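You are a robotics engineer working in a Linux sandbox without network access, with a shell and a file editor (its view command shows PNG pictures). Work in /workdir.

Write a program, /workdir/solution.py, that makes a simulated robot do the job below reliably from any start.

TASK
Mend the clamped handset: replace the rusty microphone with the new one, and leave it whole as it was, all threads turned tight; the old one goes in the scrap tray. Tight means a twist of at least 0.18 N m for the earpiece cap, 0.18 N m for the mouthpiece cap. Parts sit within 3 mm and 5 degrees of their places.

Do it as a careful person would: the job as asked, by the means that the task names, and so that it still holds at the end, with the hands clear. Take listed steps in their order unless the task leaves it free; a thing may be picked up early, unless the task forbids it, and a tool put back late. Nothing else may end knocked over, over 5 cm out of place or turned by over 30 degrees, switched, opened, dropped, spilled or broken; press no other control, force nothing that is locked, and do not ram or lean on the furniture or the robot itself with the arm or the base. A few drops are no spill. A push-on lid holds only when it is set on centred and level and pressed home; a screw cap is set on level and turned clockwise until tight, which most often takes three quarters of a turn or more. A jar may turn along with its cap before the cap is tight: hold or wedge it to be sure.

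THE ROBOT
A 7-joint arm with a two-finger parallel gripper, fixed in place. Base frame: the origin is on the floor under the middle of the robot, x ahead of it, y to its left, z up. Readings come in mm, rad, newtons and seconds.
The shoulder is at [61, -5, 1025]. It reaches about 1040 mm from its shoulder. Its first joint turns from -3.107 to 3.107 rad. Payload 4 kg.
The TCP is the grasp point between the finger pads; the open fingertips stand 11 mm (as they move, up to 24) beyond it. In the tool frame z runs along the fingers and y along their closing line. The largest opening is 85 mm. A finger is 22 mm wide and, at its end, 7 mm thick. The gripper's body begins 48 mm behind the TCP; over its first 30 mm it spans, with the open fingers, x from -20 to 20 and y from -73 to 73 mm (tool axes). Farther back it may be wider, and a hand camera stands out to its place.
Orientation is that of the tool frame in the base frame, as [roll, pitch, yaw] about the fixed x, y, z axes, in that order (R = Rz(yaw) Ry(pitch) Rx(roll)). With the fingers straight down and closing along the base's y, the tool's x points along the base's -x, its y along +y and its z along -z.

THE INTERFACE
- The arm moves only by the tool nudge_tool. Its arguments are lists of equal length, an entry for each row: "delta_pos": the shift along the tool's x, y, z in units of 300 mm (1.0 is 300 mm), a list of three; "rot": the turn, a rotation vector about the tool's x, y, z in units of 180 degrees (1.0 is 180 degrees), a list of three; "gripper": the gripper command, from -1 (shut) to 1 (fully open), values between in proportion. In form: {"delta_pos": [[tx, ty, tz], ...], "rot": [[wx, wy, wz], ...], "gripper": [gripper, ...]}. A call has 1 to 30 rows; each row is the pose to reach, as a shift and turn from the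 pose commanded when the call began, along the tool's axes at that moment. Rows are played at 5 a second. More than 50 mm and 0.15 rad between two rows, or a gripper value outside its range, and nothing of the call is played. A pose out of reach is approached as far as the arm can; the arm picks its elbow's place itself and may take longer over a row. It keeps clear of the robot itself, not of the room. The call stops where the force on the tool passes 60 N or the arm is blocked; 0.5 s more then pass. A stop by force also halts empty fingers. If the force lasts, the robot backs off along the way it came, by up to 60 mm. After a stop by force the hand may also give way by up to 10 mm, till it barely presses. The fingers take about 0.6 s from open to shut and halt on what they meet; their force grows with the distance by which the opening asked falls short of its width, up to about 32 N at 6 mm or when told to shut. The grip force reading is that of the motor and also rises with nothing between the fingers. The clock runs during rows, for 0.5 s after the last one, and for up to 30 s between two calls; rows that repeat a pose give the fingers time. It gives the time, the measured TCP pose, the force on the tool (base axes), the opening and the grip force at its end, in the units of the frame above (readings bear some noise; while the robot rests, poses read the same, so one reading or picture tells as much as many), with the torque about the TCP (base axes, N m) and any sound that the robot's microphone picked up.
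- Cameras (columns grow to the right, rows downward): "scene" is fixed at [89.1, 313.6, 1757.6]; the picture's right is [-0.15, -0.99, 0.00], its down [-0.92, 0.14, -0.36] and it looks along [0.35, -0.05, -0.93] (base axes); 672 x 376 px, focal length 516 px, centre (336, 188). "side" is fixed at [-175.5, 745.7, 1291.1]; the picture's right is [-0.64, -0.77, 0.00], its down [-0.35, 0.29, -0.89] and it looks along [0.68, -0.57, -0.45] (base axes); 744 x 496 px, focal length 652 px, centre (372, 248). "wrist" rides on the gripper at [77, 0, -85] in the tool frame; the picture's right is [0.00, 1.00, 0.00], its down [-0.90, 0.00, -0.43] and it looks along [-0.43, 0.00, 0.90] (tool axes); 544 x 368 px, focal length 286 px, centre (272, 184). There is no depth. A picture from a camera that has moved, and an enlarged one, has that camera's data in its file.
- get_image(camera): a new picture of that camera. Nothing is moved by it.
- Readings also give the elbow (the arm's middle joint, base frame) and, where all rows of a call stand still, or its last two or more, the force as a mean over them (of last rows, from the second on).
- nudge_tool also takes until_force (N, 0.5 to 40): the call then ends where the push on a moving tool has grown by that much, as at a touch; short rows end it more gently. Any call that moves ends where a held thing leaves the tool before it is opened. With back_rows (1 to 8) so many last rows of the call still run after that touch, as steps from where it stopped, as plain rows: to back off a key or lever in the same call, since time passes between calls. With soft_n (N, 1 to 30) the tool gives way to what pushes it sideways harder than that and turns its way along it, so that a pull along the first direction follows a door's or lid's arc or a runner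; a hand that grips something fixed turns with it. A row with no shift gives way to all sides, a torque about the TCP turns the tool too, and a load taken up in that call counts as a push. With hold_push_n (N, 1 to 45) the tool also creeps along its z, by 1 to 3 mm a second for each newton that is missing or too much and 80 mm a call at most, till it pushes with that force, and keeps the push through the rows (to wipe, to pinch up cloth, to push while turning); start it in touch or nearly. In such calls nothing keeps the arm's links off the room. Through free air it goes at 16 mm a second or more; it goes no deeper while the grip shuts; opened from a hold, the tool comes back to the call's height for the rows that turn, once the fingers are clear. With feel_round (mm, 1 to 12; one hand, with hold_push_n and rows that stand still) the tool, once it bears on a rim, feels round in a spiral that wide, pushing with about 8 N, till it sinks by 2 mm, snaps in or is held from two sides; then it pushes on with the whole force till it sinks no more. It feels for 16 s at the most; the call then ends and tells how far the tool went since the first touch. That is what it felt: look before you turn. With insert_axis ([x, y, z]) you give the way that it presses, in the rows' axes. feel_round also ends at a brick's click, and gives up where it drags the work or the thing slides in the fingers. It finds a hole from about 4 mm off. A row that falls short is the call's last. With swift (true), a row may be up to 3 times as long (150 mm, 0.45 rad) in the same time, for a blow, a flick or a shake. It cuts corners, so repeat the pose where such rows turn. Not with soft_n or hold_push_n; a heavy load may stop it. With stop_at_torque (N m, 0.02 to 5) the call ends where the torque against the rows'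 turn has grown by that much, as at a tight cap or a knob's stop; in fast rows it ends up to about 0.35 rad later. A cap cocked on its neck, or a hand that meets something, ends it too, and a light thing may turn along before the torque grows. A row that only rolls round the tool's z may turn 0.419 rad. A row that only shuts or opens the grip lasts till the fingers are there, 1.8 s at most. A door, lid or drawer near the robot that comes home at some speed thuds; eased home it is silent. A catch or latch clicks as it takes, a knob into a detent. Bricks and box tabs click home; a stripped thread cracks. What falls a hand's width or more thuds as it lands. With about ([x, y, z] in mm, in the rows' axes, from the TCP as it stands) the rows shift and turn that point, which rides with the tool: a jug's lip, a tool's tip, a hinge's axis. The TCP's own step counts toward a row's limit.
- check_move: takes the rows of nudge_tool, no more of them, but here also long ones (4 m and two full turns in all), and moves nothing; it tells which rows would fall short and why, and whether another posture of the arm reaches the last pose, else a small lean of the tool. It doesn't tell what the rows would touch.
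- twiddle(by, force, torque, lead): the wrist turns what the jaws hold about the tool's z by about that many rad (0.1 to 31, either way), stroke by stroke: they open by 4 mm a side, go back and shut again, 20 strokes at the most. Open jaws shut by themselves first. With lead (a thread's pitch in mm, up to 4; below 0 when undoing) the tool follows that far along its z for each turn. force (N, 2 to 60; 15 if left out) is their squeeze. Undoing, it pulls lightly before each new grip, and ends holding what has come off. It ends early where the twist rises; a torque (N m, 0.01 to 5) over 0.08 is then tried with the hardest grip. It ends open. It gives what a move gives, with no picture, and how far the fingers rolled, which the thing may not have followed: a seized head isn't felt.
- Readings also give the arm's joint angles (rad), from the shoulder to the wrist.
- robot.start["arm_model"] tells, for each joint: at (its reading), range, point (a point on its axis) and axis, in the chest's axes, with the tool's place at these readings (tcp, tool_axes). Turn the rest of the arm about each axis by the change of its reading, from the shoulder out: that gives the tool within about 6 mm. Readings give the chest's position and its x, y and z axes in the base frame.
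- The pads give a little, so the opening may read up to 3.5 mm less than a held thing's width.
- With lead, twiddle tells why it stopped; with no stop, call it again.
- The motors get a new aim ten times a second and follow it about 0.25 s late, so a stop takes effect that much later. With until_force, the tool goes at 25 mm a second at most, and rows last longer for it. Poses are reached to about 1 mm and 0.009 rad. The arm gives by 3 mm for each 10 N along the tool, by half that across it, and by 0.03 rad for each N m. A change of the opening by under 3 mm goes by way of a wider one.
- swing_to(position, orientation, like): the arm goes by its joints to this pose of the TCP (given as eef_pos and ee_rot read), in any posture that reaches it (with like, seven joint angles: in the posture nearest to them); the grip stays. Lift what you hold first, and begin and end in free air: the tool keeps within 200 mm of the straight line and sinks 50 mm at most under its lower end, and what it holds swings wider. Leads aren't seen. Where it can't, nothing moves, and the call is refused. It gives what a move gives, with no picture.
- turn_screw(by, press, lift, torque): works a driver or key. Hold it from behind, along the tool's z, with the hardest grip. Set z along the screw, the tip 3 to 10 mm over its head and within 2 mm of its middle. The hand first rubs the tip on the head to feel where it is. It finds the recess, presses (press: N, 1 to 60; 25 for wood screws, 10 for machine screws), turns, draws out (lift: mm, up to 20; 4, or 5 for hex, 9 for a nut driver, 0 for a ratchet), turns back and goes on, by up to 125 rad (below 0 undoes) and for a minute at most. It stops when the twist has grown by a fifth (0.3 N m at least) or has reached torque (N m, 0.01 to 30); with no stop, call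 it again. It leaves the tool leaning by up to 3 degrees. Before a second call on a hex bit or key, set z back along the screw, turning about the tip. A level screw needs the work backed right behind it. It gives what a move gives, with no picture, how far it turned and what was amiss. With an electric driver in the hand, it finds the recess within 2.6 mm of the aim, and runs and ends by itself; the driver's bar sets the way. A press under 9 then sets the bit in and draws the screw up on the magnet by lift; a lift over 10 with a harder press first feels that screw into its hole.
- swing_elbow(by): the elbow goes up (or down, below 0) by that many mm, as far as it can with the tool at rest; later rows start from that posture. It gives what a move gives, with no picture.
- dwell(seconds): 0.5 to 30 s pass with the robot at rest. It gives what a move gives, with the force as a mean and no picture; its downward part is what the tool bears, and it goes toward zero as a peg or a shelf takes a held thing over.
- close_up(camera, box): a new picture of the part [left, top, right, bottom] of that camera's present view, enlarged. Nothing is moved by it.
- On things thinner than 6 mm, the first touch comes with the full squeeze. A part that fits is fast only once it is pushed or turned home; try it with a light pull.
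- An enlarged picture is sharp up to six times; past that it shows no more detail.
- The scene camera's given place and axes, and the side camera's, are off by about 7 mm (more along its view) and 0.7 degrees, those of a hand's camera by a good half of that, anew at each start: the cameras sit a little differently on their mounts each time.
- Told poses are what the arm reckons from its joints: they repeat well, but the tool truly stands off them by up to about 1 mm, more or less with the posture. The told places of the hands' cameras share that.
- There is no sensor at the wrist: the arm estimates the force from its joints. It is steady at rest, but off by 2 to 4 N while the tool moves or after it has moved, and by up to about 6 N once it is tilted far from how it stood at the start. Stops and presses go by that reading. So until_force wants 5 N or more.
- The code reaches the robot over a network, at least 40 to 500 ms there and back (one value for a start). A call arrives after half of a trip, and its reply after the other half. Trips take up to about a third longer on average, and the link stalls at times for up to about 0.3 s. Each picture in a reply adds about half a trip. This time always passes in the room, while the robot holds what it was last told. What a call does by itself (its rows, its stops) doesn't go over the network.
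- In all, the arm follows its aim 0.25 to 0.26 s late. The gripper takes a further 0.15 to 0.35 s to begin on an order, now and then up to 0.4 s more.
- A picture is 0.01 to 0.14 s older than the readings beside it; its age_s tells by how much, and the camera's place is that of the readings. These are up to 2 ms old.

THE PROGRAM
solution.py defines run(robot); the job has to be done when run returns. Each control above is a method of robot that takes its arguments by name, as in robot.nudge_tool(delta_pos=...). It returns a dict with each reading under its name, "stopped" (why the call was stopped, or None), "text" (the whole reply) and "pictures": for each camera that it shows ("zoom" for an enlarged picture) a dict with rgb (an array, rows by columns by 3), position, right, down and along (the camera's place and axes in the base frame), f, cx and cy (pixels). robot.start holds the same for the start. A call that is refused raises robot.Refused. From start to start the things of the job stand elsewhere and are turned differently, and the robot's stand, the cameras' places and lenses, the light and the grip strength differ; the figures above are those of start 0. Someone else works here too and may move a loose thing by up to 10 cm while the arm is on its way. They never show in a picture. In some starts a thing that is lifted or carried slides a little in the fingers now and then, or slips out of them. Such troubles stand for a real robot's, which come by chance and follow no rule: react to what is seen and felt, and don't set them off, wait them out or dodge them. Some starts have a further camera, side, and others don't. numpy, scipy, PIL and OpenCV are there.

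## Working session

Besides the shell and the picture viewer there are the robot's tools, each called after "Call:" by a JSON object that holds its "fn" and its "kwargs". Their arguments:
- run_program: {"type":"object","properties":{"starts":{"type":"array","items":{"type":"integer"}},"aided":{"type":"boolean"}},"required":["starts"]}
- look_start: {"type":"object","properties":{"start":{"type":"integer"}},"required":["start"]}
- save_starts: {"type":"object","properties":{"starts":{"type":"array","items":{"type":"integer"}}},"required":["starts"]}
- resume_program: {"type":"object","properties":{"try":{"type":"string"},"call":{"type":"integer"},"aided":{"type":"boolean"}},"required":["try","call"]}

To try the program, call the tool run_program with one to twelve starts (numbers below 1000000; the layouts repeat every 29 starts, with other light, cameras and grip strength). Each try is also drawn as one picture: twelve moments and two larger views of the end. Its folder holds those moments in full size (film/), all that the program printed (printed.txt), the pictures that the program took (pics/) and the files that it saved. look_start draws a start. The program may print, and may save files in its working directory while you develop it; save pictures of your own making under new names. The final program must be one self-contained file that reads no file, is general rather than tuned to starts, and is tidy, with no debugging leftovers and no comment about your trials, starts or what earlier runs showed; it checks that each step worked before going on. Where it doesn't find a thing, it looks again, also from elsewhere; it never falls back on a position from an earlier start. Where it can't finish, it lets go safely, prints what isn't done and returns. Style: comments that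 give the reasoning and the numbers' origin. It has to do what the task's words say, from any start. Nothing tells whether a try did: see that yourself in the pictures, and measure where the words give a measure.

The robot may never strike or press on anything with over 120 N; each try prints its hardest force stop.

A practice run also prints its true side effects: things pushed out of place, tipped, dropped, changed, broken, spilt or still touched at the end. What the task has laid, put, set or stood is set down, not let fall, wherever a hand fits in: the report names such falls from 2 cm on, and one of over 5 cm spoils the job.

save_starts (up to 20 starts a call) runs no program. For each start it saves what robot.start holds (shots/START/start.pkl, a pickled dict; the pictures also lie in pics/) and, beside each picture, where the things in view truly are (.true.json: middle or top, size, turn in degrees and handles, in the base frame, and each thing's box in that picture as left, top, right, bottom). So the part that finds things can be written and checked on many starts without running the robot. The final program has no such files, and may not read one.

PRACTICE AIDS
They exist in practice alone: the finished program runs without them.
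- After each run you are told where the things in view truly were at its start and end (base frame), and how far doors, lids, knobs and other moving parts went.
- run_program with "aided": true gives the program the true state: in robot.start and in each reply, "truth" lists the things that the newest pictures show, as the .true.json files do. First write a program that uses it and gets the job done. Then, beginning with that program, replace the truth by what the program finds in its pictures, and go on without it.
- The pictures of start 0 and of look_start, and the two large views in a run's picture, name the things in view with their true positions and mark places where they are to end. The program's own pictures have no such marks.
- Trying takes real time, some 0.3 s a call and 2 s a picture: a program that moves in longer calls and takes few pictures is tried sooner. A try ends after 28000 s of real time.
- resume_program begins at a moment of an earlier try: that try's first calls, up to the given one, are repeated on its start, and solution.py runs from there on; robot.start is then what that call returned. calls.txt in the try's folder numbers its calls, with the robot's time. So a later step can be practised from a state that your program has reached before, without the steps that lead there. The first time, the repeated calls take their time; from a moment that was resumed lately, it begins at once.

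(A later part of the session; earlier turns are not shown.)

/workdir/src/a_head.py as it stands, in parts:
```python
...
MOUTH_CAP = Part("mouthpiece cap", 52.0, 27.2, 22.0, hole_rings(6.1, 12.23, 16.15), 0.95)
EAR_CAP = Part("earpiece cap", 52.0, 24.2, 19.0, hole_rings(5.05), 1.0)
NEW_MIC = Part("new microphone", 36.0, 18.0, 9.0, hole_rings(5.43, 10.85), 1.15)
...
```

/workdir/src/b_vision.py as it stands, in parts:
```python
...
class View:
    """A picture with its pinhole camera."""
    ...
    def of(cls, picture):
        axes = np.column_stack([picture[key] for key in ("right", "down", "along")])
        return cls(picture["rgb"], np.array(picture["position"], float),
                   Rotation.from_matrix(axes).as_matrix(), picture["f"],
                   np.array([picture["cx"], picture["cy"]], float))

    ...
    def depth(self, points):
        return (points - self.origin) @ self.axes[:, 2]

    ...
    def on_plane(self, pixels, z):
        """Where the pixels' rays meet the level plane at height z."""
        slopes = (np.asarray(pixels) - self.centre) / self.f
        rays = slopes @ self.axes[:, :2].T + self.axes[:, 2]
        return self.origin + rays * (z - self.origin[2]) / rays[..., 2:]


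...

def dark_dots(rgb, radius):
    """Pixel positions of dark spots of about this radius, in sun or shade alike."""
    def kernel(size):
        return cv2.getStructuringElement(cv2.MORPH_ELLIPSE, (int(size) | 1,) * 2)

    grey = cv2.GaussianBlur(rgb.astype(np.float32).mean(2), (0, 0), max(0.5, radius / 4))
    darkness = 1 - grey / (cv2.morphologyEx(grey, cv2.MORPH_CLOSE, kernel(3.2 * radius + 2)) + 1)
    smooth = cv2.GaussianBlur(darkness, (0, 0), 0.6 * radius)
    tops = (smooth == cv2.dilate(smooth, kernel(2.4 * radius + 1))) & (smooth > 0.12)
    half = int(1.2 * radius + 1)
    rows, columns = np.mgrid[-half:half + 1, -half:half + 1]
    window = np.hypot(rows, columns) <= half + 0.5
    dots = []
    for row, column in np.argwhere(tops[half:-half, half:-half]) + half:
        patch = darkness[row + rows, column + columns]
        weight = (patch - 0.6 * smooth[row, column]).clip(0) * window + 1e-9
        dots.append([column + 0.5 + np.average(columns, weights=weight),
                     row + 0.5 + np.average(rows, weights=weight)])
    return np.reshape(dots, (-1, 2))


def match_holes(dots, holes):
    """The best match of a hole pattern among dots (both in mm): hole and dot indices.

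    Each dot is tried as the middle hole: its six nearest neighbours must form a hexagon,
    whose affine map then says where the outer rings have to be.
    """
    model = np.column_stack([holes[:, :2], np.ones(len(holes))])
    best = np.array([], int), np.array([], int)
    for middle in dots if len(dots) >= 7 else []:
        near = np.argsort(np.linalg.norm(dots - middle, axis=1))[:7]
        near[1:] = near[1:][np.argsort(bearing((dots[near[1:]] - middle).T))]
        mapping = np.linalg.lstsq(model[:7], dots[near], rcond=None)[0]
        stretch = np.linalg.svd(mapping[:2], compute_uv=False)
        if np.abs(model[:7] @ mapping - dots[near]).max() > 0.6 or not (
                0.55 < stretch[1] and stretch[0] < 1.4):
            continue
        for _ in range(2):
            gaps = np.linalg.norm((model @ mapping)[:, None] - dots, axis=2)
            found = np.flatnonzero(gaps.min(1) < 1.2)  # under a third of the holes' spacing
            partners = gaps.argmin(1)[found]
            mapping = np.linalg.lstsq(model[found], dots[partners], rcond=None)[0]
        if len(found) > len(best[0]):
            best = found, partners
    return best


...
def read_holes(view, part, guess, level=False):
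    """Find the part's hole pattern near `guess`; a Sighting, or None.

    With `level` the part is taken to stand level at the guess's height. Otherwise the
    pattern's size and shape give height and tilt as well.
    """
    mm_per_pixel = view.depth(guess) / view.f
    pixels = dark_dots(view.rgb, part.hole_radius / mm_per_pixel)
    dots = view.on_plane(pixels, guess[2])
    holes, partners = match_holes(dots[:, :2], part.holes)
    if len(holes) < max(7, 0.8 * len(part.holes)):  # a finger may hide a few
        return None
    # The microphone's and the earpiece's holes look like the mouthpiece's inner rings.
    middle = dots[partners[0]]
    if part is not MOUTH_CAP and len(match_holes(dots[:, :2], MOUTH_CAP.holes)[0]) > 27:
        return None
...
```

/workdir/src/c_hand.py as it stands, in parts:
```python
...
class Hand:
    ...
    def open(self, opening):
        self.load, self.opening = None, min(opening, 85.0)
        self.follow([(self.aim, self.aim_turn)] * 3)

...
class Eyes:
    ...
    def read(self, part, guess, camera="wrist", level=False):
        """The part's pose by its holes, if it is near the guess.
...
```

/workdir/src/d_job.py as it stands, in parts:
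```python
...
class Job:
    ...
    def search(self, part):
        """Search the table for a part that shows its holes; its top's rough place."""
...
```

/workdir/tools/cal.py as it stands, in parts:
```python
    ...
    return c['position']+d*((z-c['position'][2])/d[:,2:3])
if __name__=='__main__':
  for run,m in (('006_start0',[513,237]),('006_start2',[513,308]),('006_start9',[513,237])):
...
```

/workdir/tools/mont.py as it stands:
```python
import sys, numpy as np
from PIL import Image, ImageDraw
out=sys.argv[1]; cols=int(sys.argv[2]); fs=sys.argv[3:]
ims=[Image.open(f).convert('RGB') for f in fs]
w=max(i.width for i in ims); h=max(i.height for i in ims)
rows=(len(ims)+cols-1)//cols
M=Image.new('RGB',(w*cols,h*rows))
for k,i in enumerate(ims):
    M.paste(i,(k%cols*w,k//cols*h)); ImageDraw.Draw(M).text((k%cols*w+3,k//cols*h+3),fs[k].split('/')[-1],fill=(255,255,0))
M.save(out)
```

```bash
cd /workdir && cat runs/009_start0/printed.txt | cut -c1-230; ls runs/009_start0/pics | tail -8
```

```text
STEP prepare
   #1 get_image {'camera': 'wrist'}
      TRUE new microphone [462.0, 10.0, 749.0] 10.0 0
      TRUE earpiece cap [407.0, 343.0, 802.0] -45.0 0
      TRUE mouthpiece cap [513.0, 237.0, 803.0] -45.0 0
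   #2 get_image {'camera': 'scene'}
   #3 close_up {'camera': 'scene', 'box': [308, 125, 371, 188]}
      read mouthpiece cap [509.53 241.29 817.2 ] -> (array([507.95, 244.15, 827.34]), array([ 0.25, -0.77]), 15.1, 37)
   #4 nudge t5.4 p[507.5, 244.5, 977.1] y-1.126 w85.3 g0.1 Fz-0.4 Tz0.05 j7 -1.552   
      TRUE scrap tray [315.0, 212.0, 755.0] -62.0 0
   #5 close_up {'camera': 'wrist', 'box': [226, 103, 315, 192]}
      read mouthpiece cap [507.95 244.15 827.34] -> (array([513.29, 237.65, 816.3 ]), array([-0.22,  0.26]), 15.1, 37)
   #6 nudge t7.0 p[513.6, 237.4, 936.4] y-1.128 w85.3 g0.1 Fz-1.1 Tz0.01 j7 -1.527   
   #7 close_up {'camera': 'wrist', 'box': [225, 114, 317, 206]}
   #8 nudge t9.0 p[506.0, 252.0, 868.9] y-1.128 w85.3 g0.1 Fz1.5 Tz0.08 j7 -1.819   
   #9 close_up {'camera': 'wrist', 'box': [207, 138, 333, 264]}
   #10 nudge t11.2 p[520.2, 223.4, 869.2] y-1.123 w85.3 g0.1 Fz0.5 Tz-0.08 j7 -1.216   
   #11 close_up {'camera': 'wrist', 'box': [208, 137, 334, 263]}
   #12 nudge t12.9 p[513.5, 237.2, 870.9] y-1.126 w85.3 g0.0 Fz0.0 Tz0.02 j7 -1.517   
   #13 close_up {'camera': 'wrist', 'box': [208, 138, 334, 264]}
   #14 nudge t19.1 p[514.0, 237.8, 871.2] y2.016 w85.3 g0.0 Fz0.8 Tz-0.06 j7 1.122   
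   #15 nudge t20.2 p[513.9, 237.9, 871.2] y2.014 w85.3 g0.1 Fz0.9 Tz-0.07 j7 1.121   
   #16 close_up {'camera': 'wrist', 'box': [207, 138, 333, 264]}
   #17 nudge t21.8 p[513.7, 237.8, 936.4] y2.014 w85.3 g0.0 Fz-1.6 Tz-0.05 j7 1.171   
   #18 close_up {'camera': 'wrist', 'box': [225, 114, 317, 206]}
   #19 nudge t25.6 p[511.7, 236.5, 1079.8] y0.435 w85.3 g0.1 Fz-0.6 Tz-0.1 j7 -0.169   
   #20 get_image {'camera': 'wrist'}
   #21 get_image {'camera': 'wrist'}
   #22 close_up {'camera': 'wrist', 'box': [149, 113, 210, 174]}
      read earpiece cap [432.1  328.73 814.2 ] -> None
   #23 get_image {'camera': 'scene'}
   #24 close_up {'camera': 'scene', 'box': [262, 183, 325, 246]}
      read earpiece cap [404.1  346.73 814.2 ] -> (array([405.92, 350.37, 814.2 ]), array([0., 0.]), 15.0, 7)
   #25 nudge t28.4 p[511.8, 236.3, 1079.7] y0.433 w85.3 g0.1 Fz-0.3 Tz-0.09 j7 -0.171   
   #26 get_image {'camera': 'wrist'}
   #27 get_image {'camera': 'wrist'}
   #28 get_image {'camera': 'scene'}
   #29 get_image {'camera': 'wrist'}
   #30 close_up {'camera': 'wrist', 'box': [189, 101, 250, 162]}
      read new microphone [450.1  290.73 758.  ] -> None
   #31 close_up {'camera': 'wrist', 'box': [278, 62, 340, 124]}
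      read new microphone [552.1  198.73 758.  ] -> None
   #32 close_up {'camera': 'wrist', 'box': [356, 166, 417, 228]}
      read new microphone [462.1   10.73 758.  ] -> (array([461.72,  10.43, 758.82]), array([ 0.06, -0.03]), 10.6, 19)
STEP remove_cap
   #33 nudge t33.0 p[511.8, 236.3, 1079.7] y0.433 w85.3 g0.0 Fz0.0 Tz-0.09 j7 -0.171   
   #34 get_image {'camera': 'wrist'}
   #35 nudge t35.2 p[377.3, 256.6, 1080.3] y0.593 w85.3 g0.1 Fz-0.2 Tz-0.04 j7 -0.208   
   #36 get_image {'camera': 'wrist'}
   #37 nudge t38.8 p[512.1, 237.0, 872.2] y2.004 w85.3 g0.1 Fz0.2 Tz-0.07 j7 1.122   
   #38 nudge t40.1 p[512.1, 236.9, 872.5] y2.002 w85.3 g0.1 Fz0.0 Tz-0.04 j7 1.122   
   #39 close_up {'camera': 'wrist', 'box': [203, 132, 339, 269]}
      read mouthpiece cap [512.1  236.73 817.2 ] -> (array([512.21, 236.78, 817.05]), array([0.17, 0.01]), 15.2, 37)
   #40 nudge t42.3 p[512.4, 237.4, 847.7] y2.004 w74.5 g0.1 Fz1.5 Tz-0.1 j7 1.103   
   #41 close_up {'camera': 'wrist', 'box': [191, 147, 349, 305]}
      read mouthpiece cap [512.21 236.78 817.05] -> (array([512.21, 236.7 , 817.13]), array([0.16, 0.01]), 15.2, 37)
   #42 nudge t44.8 p[511.8, 236.4, 817.8] y2.004 w73.9 g0.1 Fz1.0 Tz0.03 j7 1.08 {'until_force': 6.0}  
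   #43 nudge t45.9 p[512.1, 236.8, 816.2] y2.004 w73.9 g0.0 Fz1.0 Tz0.04 j7 1.079   
   #44 nudge t47.8 p[512.4, 236.9, 816.6] y2.004 w51.9 g31.7 Fz1.6 Tz-0.04 j7 1.079   
   #45 twidd t119.9 p[512.0, 236.3, 829.3] y-2.185 w51.9 g32.0 Fz-0.5 Tz-0.07 j7 2.951 {'by': -20.0, 'lead': -3.0, 'force': 20.0} it has come off its thread and is still held {'fingers rolled': -14.661, 'strokes': 6}
      TRUE mouthpiece cap [512.0, 237.0, 815.0] 75.0 0
   #46 nudge t121.2 p[511.9, 236.3, 829.1] y-2.185 w51.9 g31.8 Fz-0.3 Tz-0.04 j7 2.951   
   #47 nudge t123.5 p[512.1, 236.3, 847.6] y-2.185 w51.9 g31.6 Fz-2.1 Tz-0.05 j7 2.969 {'until_force': 6.0}  
      TRUE mouthpiece cap [512.0, 237.0, 833.0] 75.0 0
   #48 nudge t130.2 p[472.4, 164.0, 872.8] y0.052 w51.9 g31.2 Fz-0.3 Tz-0.1 j7 -0.34   
      TRUE mouthpiece cap [472.0, 164.0, 859.0] -157.0 1
   #49 nudge t134.3 p[450.8, 124.6, 871.9] y-2.178 w51.9 g31.4 Fz-0.3 Tz-0.07 j7 -2.136   
      TRUE mouthpiece cap [451.0, 125.0, 858.0] 76.0 1
   #50 get_image {'camera': 'wrist'}
      TRUE rusty microphone [513.0, 237.0, 802.0] -45.0 0
   #51 nudge t137.1 p[450.9, 125.1, 872.1] y-1.313 w51.9 g32.1 Fz0.5 Tz0.07 j7 -1.414   
      TRUE mouthpiece cap [451.0, 126.0, 858.0] 125.0 0
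   #52 close_up {'camera': 'wrist', 'box': [171, 168, 371, 368]}
      read mouthpiece cap [450.9 125.1 873.1] -> (array([450.31, 125.29, 871.57]), array([-0.28, -0.36]), 5.3, 37)
   #53 nudge t139.1 p[450.3, 124.6, 775.6] y-1.311 w51.9 g31.3 Fz0.6 Tz-0.19 j7 -1.332   
      TRUE mouthpiece cap [450.0, 125.0, 761.0] 125.0 0
   #54 close_up {'camera': 'wrist', 'box': [171, 168, 371, 368]}
      TRUE mouthpiece cap [450.0, 125.0, 762.0] 125.0 0
      read mouthpiece cap [450.31 124.6  776.6 ] -> (array([450.15, 124.94, 775.52]), array([ 0.16, -0.1 ]), 5.4, 37)
   #55 nudge t140.5 p[450.4, 124.7, 776.0] y-1.311 w51.9 g31.8 Fz0.3 Tz-0.03 j7 -1.332   
      TRUE mouthpiece cap [451.0, 125.0, 762.0] 125.0 0
   #56 nudge t141.6 p[450.3, 124.6, 774.9] y-1.311 w51.9 g31.5 Fz0.3 Tz0.09 j7 -1.332   
      TRUE mouthpiece cap [450.0, 125.0, 761.0] 125.0 0
   #57 close_up {'camera': 'wrist', 'box': [171, 168, 371, 368]}
      read mouthpiece cap [450.31 124.6  775.9 ] -> (array([450.05, 124.94, 774.58]), array([ 0.17, -0.08]), 5.4, 37)
   #58 nudge t143.5 p[450.8, 124.1, 768.0] y-1.311 w51.9 g31.7 Fz1.5 Tz0.0 j7 -1.323 {'until_force': 6.0} stopped in row 5: the force on the tool changed by as much as was asked; the commanded pos 
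      TRUE mouthpiece cap [451.0, 125.0, 754.0] 125.0 0
   #59 nudge t144.9 p[450.6, 124.1, 768.0] y-1.311 w51.9 g31.3 Fz1.1 Tz-0.03 j7 -1.323 {'until_force': 6.0} stopped in row 3: the force on the tool changed by as much as was asked; the commanded pos 
   #60 close_up {'camera': 'wrist', 'box': [171, 168, 371, 368]}
      read mouthpiece cap [450.61 124.1  769.  ] -> (array([450.1 , 124.35, 767.75]), array([ 0.11, -0.03]), 5.3, 37)
park [450.1  124.73 740.  ] 0.5448784504221749
   #61 nudge t146.9 p[450.7, 124.1, 767.9] y-1.311 w66.1 g0.1 Fz0.6 Tz0.02 j7 -1.323   
      TRUE mouthpiece cap [451.0, 124.0, 754.0] 125.0 0
   #62 nudge t148.3 p[450.4, 123.7, 802.4] y-1.311 w66.1 g0.0 Fz-1.2 Tz-0.05 j7 -1.349   
STEP scrap_old
   #63 nudge t152.6 p[511.6, 237.4, 843.5] y0.526 w58.0 g0.1 Fz0.6 Tz-0.02 j7 -0.054   
   #64 nudge t154.3 p[511.4, 236.9, 826.4] y0.524 w58.0 g0.0 Fz1.9 Tz-0.17 j7 -0.058 {'until_force': 6.0}  
   #65 nudge t155.6 p[511.2, 237.1, 824.8] y0.524 w58.0 g0.1 Fz1.2 Tz-0.06 j7 -0.058   
   #66 nudge t156.7 p[512.3, 236.8, 825.0] y0.524 w58.0 g0.0 Fz0.5 Tz-0.22 j7 -0.056   
   #67 nudge t158.4 p[512.2, 236.8, 825.0] y0.524 w36.0 g31.3 Fz0.9 Tz-0.13 j7 -0.058   
   #68 nudge t159.9 p[512.4, 236.6, 836.7] y0.524 w36.0 g31.7 Fz-1.3 Tz-0.14 j7 -0.054   
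      TRUE rusty microphone [513.0, 237.0, 814.0] -45.0 0
   #69 nudge t162.3 p[273.0, 197.7, 871.7] y0.524 w36.0 g32.0 Fz-0.1 Tz0.05 j7 -0.319   
      TRUE rusty microphone [273.0, 198.0, 849.0] -45.0 0
   #70 get_image {'camera': 'wrist'}
      TRUE rusty microphone [273.0, 198.0, 848.0] -45.0 0
tray [314.1  212.73 744.  ] 2.0943951023931953 0.87704104
   #71 nudge t164.2 p[313.7, 212.3, 872.0] y0.524 w36.0 g32.0 Fz0.0 Tz-0.05 j7 -0.276   
      TRUE rusty microphone [314.0, 213.0, 849.0] -45.0 0
   #72 nudge t165.9 p[313.0, 212.4, 789.0] y0.524 w36.0 g31.8 Fz1.7 Tz-0.01 j7 -0.342   
      TRUE rusty microphone [313.0, 213.0, 766.0] -45.0 0
   #73 nudge t167.0 p[314.8, 213.4, 790.5] y0.524 w36.0 g31.6 Fz0.5 Tz-0.03 j7 -0.339   
      TRUE rusty microphone [315.0, 213.0, 768.0] -45.0 0
   #74 nudge t168.1 p[314.4, 212.1, 790.3] y0.524 w36.0 g31.8 Fz0.6 Tz0.08 j7 -0.339   
      TRUE rusty microphone [315.0, 212.0, 767.0] -45.0 0
   #75 nudge t169.2 p[313.9, 212.6, 790.1] y0.524 w36.0 g31.9 Fz0.4 Tz0.11 j7 -0.34   
      TRUE rusty microphone [314.0, 213.0, 767.0] -45.0 0
   #76 nudge t171.4 p[313.9, 212.8, 776.0] y0.524 w36.0 g31.7 Fz1.9 Tz-0.02 j7 -0.349 {'until_force': 6.0} stopped in row 8: the force on the tool changed by as much as was asked; the commanded pos 
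      TRUE rusty microphone [314.0, 213.0, 753.0] -45.0 0
   #77 nudge t172.7 p[313.9, 213.0, 776.0] y0.524 w36.0 g32.0 Fz1.2 Tz0.05 j7 -0.349 {'until_force': 6.0} stopped in row 2: the force on the tool changed by as much as was asked; the commanded pos 
scrap -0.004015160973153797
   #78 nudge t174.4 p[313.9, 213.0, 776.0] y0.524 w50.5 g0.0 Fz0.3 Tz0.03 j7 -0.349   
   #79 nudge t175.7 p[313.5, 212.6, 796.5] y0.524 w50.5 g0.1 Fz-1.3 Tz-0.16 j7 -0.337   
   #80 nudge t177.4 p[270.8, 186.8, 872.2] y0.524 w50.5 g0.0 Fz0.4 Tz-0.05 j7 -0.295   
   #81 get_image {'camera': 'wrist'}
STEP seat_new
   #82 nudge t180.3 p[462.3, 9.7, 872.2] y0.524 w50.5 g0.1 Fz1.0 Tz0.03 j7 0.445   
   #83 close_up {'camera': 'wrist', 'box': [229, 123, 310, 204]}
      read new microphone [461.72  10.43 758.82] -> (array([461.14,   9.67, 758.36]), array([ 0.05, -0.06]), 10.6, 19)
   #84 get_image {'camera': 'wrist'}
   #85 nudge t185.4 p[461.7, 9.6, 791.2] y2.098 w58.3 g0.0 Fz1.5 Tz0.1 j7 1.646   
   #86 close_up {'camera': 'wrist', 'box': [209, 160, 332, 284]}
      read new microphone [461.14   9.67 758.36] -> (array([461.28,   9.61, 757.91]), array([0.07, 0.11]), 10.6, 19)
   #87 nudge t187.4 p[461.2, 9.8, 773.7] y2.098 w58.3 g0.1 Fz1.0 Tz0.04 j7 1.621 {'until_force': 6.0}  
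   #88 nudge t188.5 p[461.1, 9.6, 771.8] y2.098 w58.3 g0.1 Fz0.3 Tz0.07 j7 1.62   
   #89 nudge t190.2 p[461.2, 9.5, 772.0] y2.098 w36.0 g31.8 Fz0.2 Tz-0.03 j7 1.62   
      TRUE new microphone [461.0, 9.0, 749.0] 10.0 0
   #90 nudge t193.0 p[511.9, 237.0, 871.8] y2.098 w36.0 g32.0 Fz0.0 Tz0.0 j7 1.316   
      TRUE new microphone [512.0, 237.0, 849.0] 10.0 0
   #91 close_up {'camera': 'wrist', 'box': [201, 177, 341, 317]}
      read new microphone [511.88 236.99 857.8 ] -> (array([511.71, 236.72, 857.7 ]), array([0.39, 0.18]), 10.5, 19)
   #92 nudge t194.6 p[512.3, 236.7, 835.7] y2.098 w36.0 g31.8 Fz-0.2 Tz-0.21 j7 1.292   
      TRUE new microphone [512.0, 237.0, 813.0] 10.0 0
   #93 close_up {'camera': 'wrist', 'box': [201, 177, 341, 317]}
      read new microphone [512.37 236.74 821.7 ] -> (array([511.77, 236.54, 821.8 ]), array([-0.01, -0.07]), 10.5, 19)
   #94 nudge t197.2 p[512.5, 236.8, 824.9] y2.098 w36.0 g32.1 Fz2.7 Tz0.01 j7 1.283 {'until_force': 6.0} stopped in row 7: the force on the tool changed by as much as was asked; the commanded pos 
      TRUE new microphone [513.0, 237.0, 802.0] 10.0 0
   #95 nudge t198.6 p[512.4, 236.9, 824.9] y2.098 w36.0 g31.3 Fz1.9 Tz0.0 j7 1.283 {'until_force': 6.0} stopped in row 2: the force on the tool changed by as much as was asked; the commanded pos 
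   #96 close_up {'camera': 'wrist', 'box': [201, 177, 341, 317]}
      read new microphone [512.45 236.96 810.9 ] -> (array([512.34, 237.05, 810.77]), array([ 0.  , -0.02]), 10.5, 19)
seat -0.23663382063887184
   #97 nudge t200.6 p[512.5, 236.9, 824.9] y2.098 w50.5 g0.1 Fz1.5 Tz-0.1 j7 1.283   
   #98 nudge t201.9 p[511.8, 237.1, 845.8] y2.098 w50.5 g0.1 Fz0.4 Tz-0.04 j7 1.297   
   #99 close_up {'camera': 'wrist', 'box': [210, 161, 332, 282]}
      read new microphone [512.1  236.73 811.  ] -> (array([512.31, 237.04, 810.76]), array([0.1 , 0.07]), 10.4, 19)
seated [ 0.2   0.31 -0.24] 0.12543776377530147
STEP replace_cap
   #100 nudge t204.1 p[449.6, 124.0, 873.0] y2.098 w50.5 g0.1 Fz0.3 Tz-0.04 j7 1.454   
   #101 close_up {'camera': 'wrist', 'box': [220, 114, 327, 221]}
      read mouthpiece cap [450.61 124.1  769.  ] -> (array([449.99, 124.32, 767.74]), array([ 0.19, -0.03]), 5.3, 37)
   #102 get_image {'camera': 'wrist'}
   #103 nudge t208.4 p[449.1, 124.3, 798.5] y-2.967 w74.5 g0.1 Fz0.9 Tz-0.07 j7 2.316   
   #104 close_up {'camera': 'wrist', 'box': [192, 148, 350, 306]}
      read mouthpiece cap [449.99 124.32 767.74] -> (array([450.46, 124.18, 767.5 ]), array([ 0.02, -0.  ]), 5.4, 37)
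   #105 nudge t210.9 p[450.2, 124.4, 768.5] y-2.967 w74.5 g0.1 Fz1.6 Tz-0.14 j7 2.265 {'until_force': 6.0}  
   #106 nudge t212.0 p[450.2, 124.2, 766.7] y-2.967 w74.5 g0.1 Fz1.3 Tz0.0 j7 2.262   
   #107 nudge t214.2 p[450.5, 124.3, 767.0] y-2.967 w51.9 g31.3 Fz1.3 Tz-0.01 j7 2.264   
      TRUE mouthpiece cap [451.0, 125.0, 754.0] 125.0 0
   #108 nudge t216.5 p[512.1, 237.0, 871.7] y-2.967 w51.9 g31.6 Fz-0.1 Tz-0.03 j7 2.339   
      TRUE mouthpiece cap [513.0, 237.0, 858.0] 125.0 0
   #109 close_up {'camera': 'wrist', 'box': [171, 168, 371, 368]}
      read mouthpiece cap [512.1 237.  872.7] -> (array([511.87, 236.77, 871.9 ]), array([-0.02, -0.22]), 5.3, 37)
   #110 nudge t218.2 p[511.7, 237.1, 841.9] y-2.967 w51.9 g31.8 Fz1.5 Tz-0.06 j7 2.311   
      TRUE mouthpiece cap [512.0, 237.0, 829.0] 125.0 0
   #111 nudge t219.4 p[511.8, 236.9, 841.8] y-2.967 w51.9 g31.2 Fz1.5 Tz-0.15 j7 2.309   
      TRUE mouthpiece cap [513.0, 237.0, 829.0] 125.0 0
   #112 nudge t220.4 p[512.8, 236.7, 841.5] y-2.967 w51.9 g31.5 Fz1.8 Tz-0.11 j7 2.313   
      TRUE mouthpiece cap [514.0, 237.0, 828.0] 125.0 0
   #113 nudge t221.5 p[512.9, 236.8, 843.0] y-2.967 w51.9 g31.4 Fz0.9 Tz-0.03 j7 2.313   
      TRUE mouthpiece cap [514.0, 237.0, 830.0] 125.0 0
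   #114 close_up {'camera': 'wrist', 'box': [171, 168, 371, 368]}
      read mouthpiece cap [512.9  236.81 844.  ] -> (array([513.  , 236.97, 843.12]), array([0.04, 0.26]), 5.4, 37)
   #115 nudge t222.9 p[511.9, 236.9, 841.7] y-2.967 w51.9 g31.5 Fz2.0 Tz-0.09 j7 2.309   
      TRUE mouthpiece cap [513.0, 237.0, 828.0] 125.0 0
   #116 close_up {'camera': 'wrist', 'box': [171, 168, 371, 368]}
      read mouthpiece cap [511.9  236.91 842.7 ] -> (array([512.  , 237.24, 842.22]), array([0.02, 0.29]), 5.3, 37)
   #117 nudge t226.2 p[511.9, 236.7, 822.4] y-2.967 w51.9 g31.3 Fz1.3 Tz0.03 j7 2.293 {'until_force': 6.0} stopped in row 10: the force on the tool changed by as much as was asked; the commanded po 
      TRUE mouthpiece cap [513.0, 237.0, 809.0] 125.0 0
   #118 nudge t227.3 p[511.9, 236.7, 822.4] y-2.967 w51.9 g31.5 Fz6.7 Tz0.06 j7 2.293 {'until_force': 6.0}  
set on None
   #119 nudge t229.4 p[511.9, 236.7, 822.5] y-2.967 w66.1 g0.0 Fz0.5 Tz0.0 j7 2.293   
   #120 nudge t230.9 p[511.9, 236.6, 853.4] y-2.967 w66.4 g0.0 Fz-2.5 Tz-0.01 j7 2.321   
   #121 close_up {'camera': 'wrist', 'box': [193, 147, 351, 306]}
      read mouthpiece cap [512.1  236.73 823.2 ] -> (array([512.07, 236.9 , 822.93]), array([0.04, 0.  ]), 5.3, 37)
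resting [-0.03  0.17 -0.27] 0.039204851149551405 -174.66969719148426
   #122 nudge t234.5 p[511.2, 236.8, 854.4] y2.004 w74.5 g0.1 Fz-0.3 Tz0.0 j7 1.22   
   #123 close_up {'camera': 'wrist', 'box': [194, 146, 351, 303]}
      read mouthpiece cap [512.07 236.9  822.93] -> (array([512.25, 236.89, 823.17]), array([ 0.16, -0.01]), 5.3, 37)
   #124 nudge t237.0 p[512.5, 236.5, 824.6] y2.005 w73.9 g0.1 Fz0.4 Tz0.03 j7 1.203 {'until_force': 6.0}  
   #125 nudge t238.1 p[512.5, 236.7, 822.1] y2.005 w73.9 g0.0 Fz-0.4 Tz-0.05 j7 1.201   
   #126 nudge t240.3 p[512.4, 236.6, 822.4] y2.005 w51.6 g31.9 Fz-0.3 Tz0.0 j7 1.201   
   #127 close_up {'camera': 'wrist', 'box': [171, 168, 370, 368]}
      read mouthpiece cap [512.07 236.9  822.93] -> (array([512.22, 236.73, 822.99]), array([0.15, 0.01]), 5.4, 37)
   #128 twidd t298.2 p[512.1, 236.8, 817.2] y-0.339 w64.7 g0.0 Fz-1.2 Tz0.06 j7 -0.735 {'by': 16.0, 'lead': 3.0, 'force': 15.0, 'torque': 0.35} the twist at the wrist rose to the torque asked for {'fingers rolled': 12.462, 'stroke
      TRUE mouthpiece cap [513.0, 237.0, 803.0] 114.0 0
   #129 nudge t299.9 p[512.1, 236.8, 817.2] y-0.339 w66.7 g0.1 Fz-1.3 Tz0.13 j7 -0.735   
   #130 nudge t301.4 p[512.3, 236.6, 851.4] y-0.339 w66.7 g0.0 Fz0.4 Tz0.02 j7 -0.742   
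   #131 close_up {'camera': 'wrist', 'box': [193, 145, 348, 299]}
      read mouthpiece cap [512.1  236.73 817.2 ] -> None
CRASH Traceback (most recent call last):
  File "solution.py", line 935, in run
    _run(_Log(robot))
    ~~~~^^^^^^^^^^^^^
  File "solution.py", line 895, in run
    step()
    ~~~~^^
  File "solution.py", line 871, in replace_cap
    self.tighten(MOUTH_CAP, self.mouth, seen.top)
    ~~~~~~~~~~~~^^^^^^^^^^^^^^^^^^^^^^^^^^^^^^^^^
  File "solution.py", line 880, in tighten
    print("tighten", why, self.hand.reply.get("fingers rolled"), seen.top - home,
                                                                 ^^^^^^^^
AttributeError: 'NoneType' object has no attribute 'top'

140_zoom.json
140_zoom.png
142_zoom.json
142_zoom.png
147_zoom.json
147_zoom.png
152_zoom.json
152_zoom.png
```

```bash
cd /workdir && ls runs/009_start0/pics | grep png | tr '\n' ' '; P=runs/009_start0/pics; python3 tools/mont.py v/a.png 3 $P/142_zoom.png $P/147_zoom.png $P/152_zoom.png
```

```text
000_scene.png 000_side.png 000_wrist.png 001_wrist.png 002_scene.png 003_zoom.png 005_zoom.png 008_zoom.png 010_zoom.png 013_zoom.png 015_zoom.png 019_zoom.png 021_zoom.png 024_wrist.png 025_wrist.png 026_zoom.png 027_scene.png 028_zoom.png 030_wrist.png 031_wrist.png 032_scene.png 033_wrist.png 034_zoom.png 035_zoom.png 036_zoom.png 038_wrist.png 041_wrist.png 044_zoom.png 047_zoom.png 059_wrist.png 062_zoom.png 064_zoom.png 067_zoom.png 071_zoom.png 083_wrist.png 095_wrist.png 097_zoom.png 099_wrist.png 101_zoom.png 107_zoom.png 109_zoom.png 112_zoom.png 116_zoom.png 118_zoom.png 119_wrist.png 121_zoom.png 127_zoom.png 132_zoom.png 134_zoom.png 140_zoom.png 142_zoom.png 147_zoom.png 152_zoom.png 
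```

View /workdir/v/a.png

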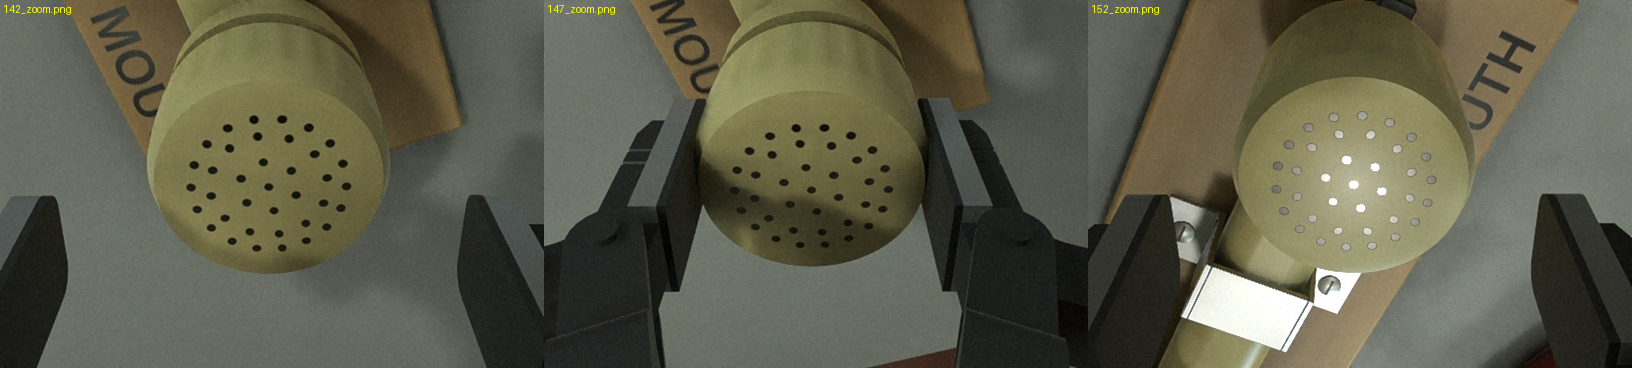

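```bash
cd /workdir && cat tools/t1.py; cat runs/009_start0/pics/152_zoom.json; cat runs/009_start0/calls.txt | head -5
```

```text
import pickle, glob, json, time
exec(open('src/a_head.py').read()+open('src/b_vision.py').read())
np.set_printoptions(precision=2,suppress=True,linewidth=150)
M={}
for run,m in (('006_start0',[513,237]),('006_start2',[513,308]),('006_start9',[513,237])):
    looks=[]
    for f in sorted(glob.glob(f'runs/{run}/cal*.pkl')):
        v=View.of(pickle.load(open(f,'rb'))[0]['pictures']['zoom'])
        s=read_holes(v,MOUTH_CAP,np.array([*m,817.])); looks.append((v,s))
    e,top,rms=fit_mount(looks); M[run]=e
    print(run,e[:3],np.degrees(e[3:]),top,rms)
    if run=='006_start0':
        for sub in ([0,1,3,4,5,6],[1,3,4,6],[0,1,5,6],[1,3,5,9]):
            e2,top2,rms2=fit_mount([looks[i] for i in sub]); print('  ',sub,e2[:3],np.degrees(e2[3:]),top2,rms2)
    print(np.array([np.r_[(s:=read_holes(v.remounted(e),MOUTH_CAP,top)).top-top,np.degrees(s.normal[:2])] for v,_ in looks]).T)
for n,g in (('mic0',[461.5,10,758]),('mic1',[461.5,10,758]),('mic3',[512.3,236.8,811])):
    v=View.of(pickle.load(open(f'runs/008_start0/{n}.pkl','rb'))[0]['pictures']['zoom']).remounted(M['006_start0'])
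    s=read_holes(v,NEW_MIC,np.array(g,float)); print(n,s.top,np.degrees(s.normal[:2]),len(s.holes))
    P=v.on_plane(s.pixels,g[2]); r=np.linalg.norm(P-P.mean(0),axis=1); print('  radii',r[1:7].mean(),r[7:].mean())
for s in range(40):
    d=pickle.load(open(f'shots/{s}/start.pkl','rb')); out=[]
    for cam in ('scene','side'):
        T={t['name']:np.array(t['centre']) for t in json.load(open(f'shots/{s}/pics/000_{cam}.true.json'))['things'] if 'centre' in t}
        v=View.of(d['pictures'][cam]); t0=time.time()
        c=Plan(v,np.array([300,200,815.]),700).cap_candidates(); m=Plan(v,np.array([450,300,758.]),450).mic_candidates()
        rank=lambda L,n: next((f'{i}/{len(L)}({np.linalg.norm(p[:2]-T[n][:2]):.0f})' for i,p in enumerate(L) if n in T and np.linalg.norm(p[:2]-T[n][:2])<35),'NONE')
        out+=[cam,rank(c,'mouthpiece cap'),rank(c,'earpiece cap'),rank(m,'new microphone')]
    print(s,*out,'%.1fs'%(time.time()-t0))
{"position": [584.3, 212.2, 936.8], "right": [-0.3307, -0.9437, 0.0101], "down": [-0.8545, 0.304, 0.4212], "along": [-0.4005, 0.1307, -0.9069], "f": 684.7, "cx": 275.6, "cy": 93.2, "age_s": 0.031}1 0.1 s get_image
2 0.5 s get_image
3 1.0 s close_up
4 5.4 s nudge_tool
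5 5.6 s close_up
```

```bash
cd /workdir && python3 - <<'E'
p='src/b_vision.py'
s=open(p).read()
a=s.index('def dark_dots'); b=s.index('def match_holes')
s=s[:a]+'''def find_dots(rgb, radius):
    """Pixel positions of spots of about this radius that stand out from their ground.

    Holes are mostly dark, but they shine where they mirror a lamp, so any contrast counts.
    """
    soft = cv2.GaussianBlur(rgb, (0, 0), max(0.5, radius / 4))
    ground = cv2.medianBlur(soft, int(5 * radius + 2) | 1).astype(np.float32)
    contrast = np.sqrt(((soft - ground) ** 2).mean(2)) / (ground.mean(2) + 5)
    smooth = cv2.GaussianBlur(contrast, (0, 0), 0.6 * radius)
    around = cv2.getStructuringElement(cv2.MORPH_ELLIPSE, (int(2.4 * radius + 1) | 1,) * 2)
    tops = (smooth == cv2.dilate(smooth, around)) & (smooth > 0.09)  # grain stays under 0.05
    half = int(1.2 * radius + 1)
    rows, columns = np.mgrid[-half:half + 1, -half:half + 1]
    window = np.hypot(rows, columns) <= half + 0.5
    dots = []
    for row, column in np.argwhere(tops[half:-half, half:-half]) + half:
        patch = contrast[row + rows, column + columns]
        weight = (patch - 0.6 * smooth[row, column]).clip(0) * window + 1e-9
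        dots.append([column + 0.5 + np.average(columns, weights=weight),
                     row + 0.5 + np.average(rows, weights=weight)])
    return np.reshape(dots, (-1, 2))


'''+s[b:]
open('/tmp/old_dots.py','w').write(open(p).read()[a:b])
s=s.replace('pixels = dark_dots(','pixels = find_dots(')
open(p,'w').write(s)
E
cat > tools/reread.py <<'E'
"""Re-run the hole reader on the zooms of earlier runs: python3 tools/reread.py runs/NNN..."""
import sys, glob, json, re, time
from PIL import Image
exec(open('src/a_head.py').read()+open('src/b_vision.py').read())
np.set_printoptions(precision=2,suppress=True,linewidth=150)
PARTS={p.name:p for p in (MOUTH_CAP,EAR_CAP,NEW_MIC)}
def load(f):
    d=json.load(open(f[:-4]+'.json')); d['rgb']=np.array(Image.open(f).convert('RGB')); return View.of(d)
def reads(run):
    Z=sorted(glob.glob(run+'/pics/*_zoom.png'),key=lambda f:int(f.split('/')[-1].split('_')[0])); k=-1
    for l in open(run+'/printed.txt'):
        if ' close_up ' in l: k+=1; cam=re.search(r"'camera': '(\w+)'",l)[1]
        m=re.match(r'\s+read ([a-z ]+) \[([^\]]*)\] -> (.*)',l)
        if m and k<len(Z) and m[1] in PARTS: yield Z[k],cam,PARTS[m[1]],np.array(m[2].split(),float),m[3]
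if __name__=='__main__':
  for run in sys.argv[1:]:
    for f,cam,part,g,was in reads(run):
        t=time.time(); s=read_holes(load(f),part,g,part is EAR_CAP)
        print(f,cam,part.name[:5],s and (s.top,np.degrees(s.normal[:2]),len(s.holes)),'%.2f'%(time.time()-t),'| was',was[:60].replace('array',''))
E
python3 tools/reread.py runs/009_start0 | sed 's/array//g'
```

```text
runs/009_start0/pics/003_zoom.png scene mouth (([507.96, 244.14, 827.31]), ([ 0.24, -0.77]), 37) 0.10 | was (([507.95, 244.15, 827.34]), ([ 0.25, -0.77]), 15.
runs/009_start0/pics/005_zoom.png wrist mouth (([513.29, 237.64, 816.31]), ([-0.22,  0.26]), 37) 0.08 | was (([513.29, 237.65, 816.3 ]), ([-0.22,  0.26]), 15.
runs/009_start0/pics/026_zoom.png wrist earpi (([405.52, 343.8 , 814.2 ]), ([0., 0.]), 7) 0.07 | was None
runs/009_start0/pics/028_zoom.png scene earpi (([405.92, 350.37, 814.2 ]), ([0., 0.]), 7) 0.08 | was (([405.92, 350.37, 814.2 ]), ([0., 0.]), 15.0, 7)
runs/009_start0/pics/034_zoom.png wrist new m None 0.06 | was None
runs/009_start0/pics/035_zoom.png wrist new m None 0.06 | was None
runs/009_start0/pics/036_zoom.png wrist new m (([461.36,  12.  , 756.96]), ([-0.24, -0.16]), 19) 0.05 | was (([461.72,  10.43, 758.82]), ([ 0.06, -0.03]), 10.
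runs/009_start0/pics/044_zoom.png wrist mouth (([511.24, 235.19, 815.86]), ([ 0.29, -0.27]), 37) 0.04 | was (([512.21, 236.78, 817.05]), ([0.17, 0.01]), 15.2,
runs/009_start0/pics/047_zoom.png wrist mouth (([511.28, 235.  , 815.94]), ([ 0.29, -0.29]), 37) 0.04 | was (([512.21, 236.7 , 817.13]), ([0.16, 0.01]), 15.2,
runs/009_start0/pics/062_zoom.png wrist mouth (([451.48, 127.  , 870.36]), ([-0.34, -0.07]), 37) 0.05 | was (([450.31, 125.29, 871.57]), ([-0.28, -0.36]), 5.3
runs/009_start0/pics/064_zoom.png wrist mouth (([451.3 , 126.64, 774.29]), ([0.09, 0.17]), 37) 0.05 | was (([450.15, 124.94, 775.52]), ([ 0.16, -0.1 ]), 5.4
runs/009_start0/pics/067_zoom.png wrist mouth (([451.21, 126.64, 773.35]), ([0.09, 0.17]), 37) 0.05 | was (([450.05, 124.94, 774.58]), ([ 0.17, -0.08]), 5.4
runs/009_start0/pics/071_zoom.png wrist mouth (([451.26, 126.05, 766.52]), ([0.03, 0.23]), 37) 0.05 | was (([450.1 , 124.35, 767.75]), ([ 0.11, -0.03]), 5.3
runs/009_start0/pics/097_zoom.png wrist new m (([459.77,  10.65, 757.19]), ([-0.23, -0.2 ]), 19) 0.04 | was (([461.14,   9.67, 758.36]), ([ 0.05, -0.06]), 10.
runs/009_start0/pics/101_zoom.png wrist new m (([460.5 ,   7.84, 756.73]), ([ 0.22, -0.16]), 19) 0.04 | was (([461.28,   9.61, 757.91]), ([0.07, 0.11]), 10.6,
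runs/009_start0/pics/107_zoom.png wrist new m (([511.07, 234.71, 856.29]), ([0.44, 0.07]), 19) 0.05 | was (([511.71, 236.72, 857.7 ]), ([0.39, 0.18]), 10.5,
runs/009_start0/pics/109_zoom.png wrist new m (([511.12, 234.56, 820.41]), ([ 0.05, -0.21]), 19) 0.05 | was (([511.77, 236.54, 821.8 ]), ([-0.01, -0.07]), 10.
runs/009_start0/pics/112_zoom.png wrist new m (([511.68, 235.08, 809.4 ]), ([ 0.08, -0.18]), 19) 0.05 | was (([512.34, 237.05, 810.77]), ([ 0.  , -0.02]), 10.
runs/009_start0/pics/116_zoom.png wrist new m (([511.54, 235.27, 809.55]), ([ 0.24, -0.19]), 19) 0.05 | was (([512.31, 237.04, 810.76]), ([0.1 , 0.07]), 10.4,
runs/009_start0/pics/118_zoom.png wrist mouth (([449.04, 122.88, 766.55]), ([ 0.33, -0.3 ]), 37) 0.04 | was (([449.99, 124.32, 767.74]), ([ 0.19, -0.03]), 5.3
runs/009_start0/pics/121_zoom.png wrist mouth (([451.87, 122.84, 766.31]), ([0.33, 0.03]), 37) 0.04 | was (([450.46, 124.18, 767.5 ]), ([ 0.02, -0.  ]), 5.4
runs/009_start0/pics/127_zoom.png wrist mouth (([513.46, 235.45, 870.68]), ([ 0.3 , -0.17]), 37) 0.05 | was (([511.87, 236.77, 871.9 ]), ([-0.02, -0.22]), 5.3
runs/009_start0/pics/132_zoom.png wrist mouth (([514.59, 235.65, 841.92]), ([0.35, 0.3 ]), 37) 0.05 | was (([513.  , 236.97, 843.12]), ([0.04, 0.26]), 5.4, 
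runs/009_start0/pics/134_zoom.png wrist mouth (([513.59, 235.92, 841.02]), ([0.34, 0.34]), 37) 0.05 | was (([512.  , 237.24, 842.22]), ([0.02, 0.29]), 5.3, 
runs/009_start0/pics/140_zoom.png wrist mouth (([513.48, 235.56, 821.75]), ([0.34, 0.04]), 37) 0.04 | was (([512.07, 236.9 , 822.93]), ([0.04, 0.  ]), 5.3, 
runs/009_start0/pics/142_zoom.png wrist mouth (([511.33, 235.19, 821.97]), ([ 0.29, -0.3 ]), 37) 0.04 | was (([512.25, 236.89, 823.17]), ([ 0.16, -0.01]), 5.3
runs/009_start0/pics/147_zoom.png wrist mouth (([511.36, 234.86, 821.78]), ([ 0.29, -0.23]), 37) 0.05 | was (([512.22, 236.73, 822.99]), ([0.15, 0.01]), 5.4, 
runs/009_start0/pics/152_zoom.png wrist mouth None 0.04 | was None
```

```bash
cd /workdir && cat > tools/dots.py <<'E'
import sys
sys.path.insert(0,'tools')
from reread import *
def show(f,part,g,out):
    v=load(f); r=part.hole_radius/(v.depth(g)/v.f); d=find_dots(v.rgb,r)
    im=cv2.resize(v.rgb,None,fx=2,fy=2,interpolation=cv2.INTER_CUBIC)
    for p in d: cv2.circle(im,tuple(np.rint(p*2).astype(int)),2,(255,0,0),-1)
    Image.fromarray(im).save(out); print(r,len(d),len(match_holes(v.on_plane(d,g[2])[:,:2],part.holes)[0]))
if __name__=='__main__':
    show(sys.argv[1],{'m':MOUTH_CAP,'e':EAR_CAP,'n':NEW_MIC}[sys.argv[2]],np.array(sys.argv[3:6],float),'v/a.png')
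E
python3 tools/dots.py runs/009_start0/pics/152_zoom.png m 512 237 817
```

```text
4.618210213029931 109 29
```

View /workdir/v/a.png

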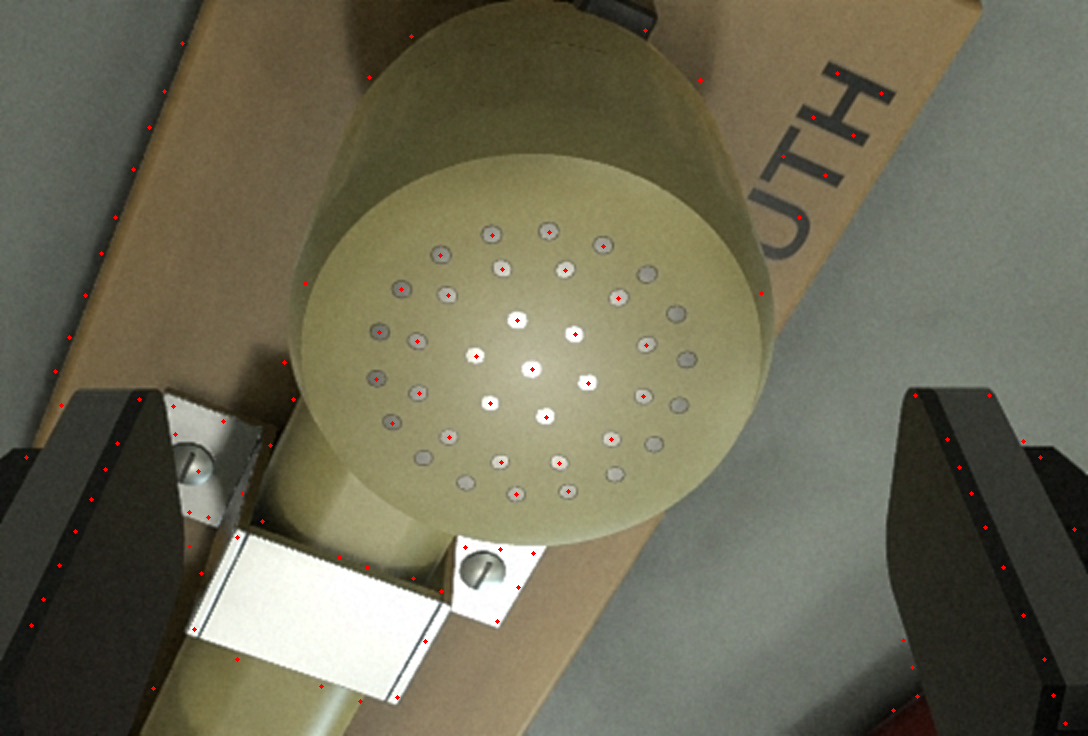

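```bash
cd /workdir && python3 - <<'E'
import sys
sys.path.insert(0,'tools')
from reread import *
for f,cam,part,g,was in reads('runs/009_start0'):
    v=load(f); radius=part.hole_radius/(v.depth(g)/v.f); rgb=v.rgb
    soft = cv2.GaussianBlur(rgb, (0, 0), max(0.5, radius / 4))
    ground = cv2.medianBlur(soft, int(5 * radius + 2) | 1).astype(np.float32)
    contrast = np.sqrt(((soft - ground) ** 2).mean(2)) / (ground.mean(2) + 5)
    smooth = cv2.GaussianBlur(contrast, (0, 0), 0.6 * radius)
    print(f[-12:],'%.1f'%radius,np.percentile(smooth,[25,50,75,90]).round(3).tolist())
E
```

```text
003_zoom.png 2.8 [0.008, 0.01, 0.013, 0.032]
005_zoom.png 4.6 [0.008, 0.011, 0.028, 0.087]
026_zoom.png 4.7 [0.008, 0.012, 0.023, 0.072]
028_zoom.png 3.1 [0.008, 0.01, 0.015, 0.047]
034_zoom.png 4.8 [0.009, 0.013, 0.027, 0.088]
035_zoom.png 5.0 [0.007, 0.009, 0.015, 0.05]
036_zoom.png 4.3 [0.008, 0.01, 0.016, 0.023]
044_zoom.png 4.6 [0.008, 0.01, 0.019, 0.052]
047_zoom.png 4.6 [0.009, 0.012, 0.025, 0.057]
062_zoom.png 4.6 [0.017, 0.04, 0.084, 0.193]
064_zoom.png 4.6 [0.013, 0.025, 0.055, 0.142]
067_zoom.png 4.6 [0.013, 0.025, 0.054, 0.141]
071_zoom.png 4.6 [0.012, 0.023, 0.049, 0.131]
097_zoom.png 7.1 [0.007, 0.009, 0.016, 0.049]
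101_zoom.png 7.0 [0.01, 0.014, 0.028, 0.071]
107_zoom.png 7.1 [0.01, 0.025, 0.079, 0.185]
109_zoom.png 7.1 [0.011, 0.031, 0.093, 0.211]
112_zoom.png 7.1 [0.012, 0.03, 0.082, 0.194]
116_zoom.png 7.1 [0.011, 0.026, 0.067, 0.17]
118_zoom.png 4.6 [0.008, 0.009, 0.012, 0.026]
121_zoom.png 4.6 [0.01, 0.013, 0.025, 0.047]
127_zoom.png 4.6 [0.009, 0.017, 0.038, 0.11]
132_zoom.png 4.6 [0.01, 0.018, 0.038, 0.102]
134_zoom.png 4.6 [0.01, 0.018, 0.037, 0.098]
140_zoom.png 4.6 [0.01, 0.013, 0.025, 0.07]
142_zoom.png 4.6 [0.009, 0.013, 0.027, 0.073]
147_zoom.png 4.6 [0.01, 0.021, 0.05, 0.14]
152_zoom.png 4.6 [0.009, 0.015, 0.034, 0.134]
```

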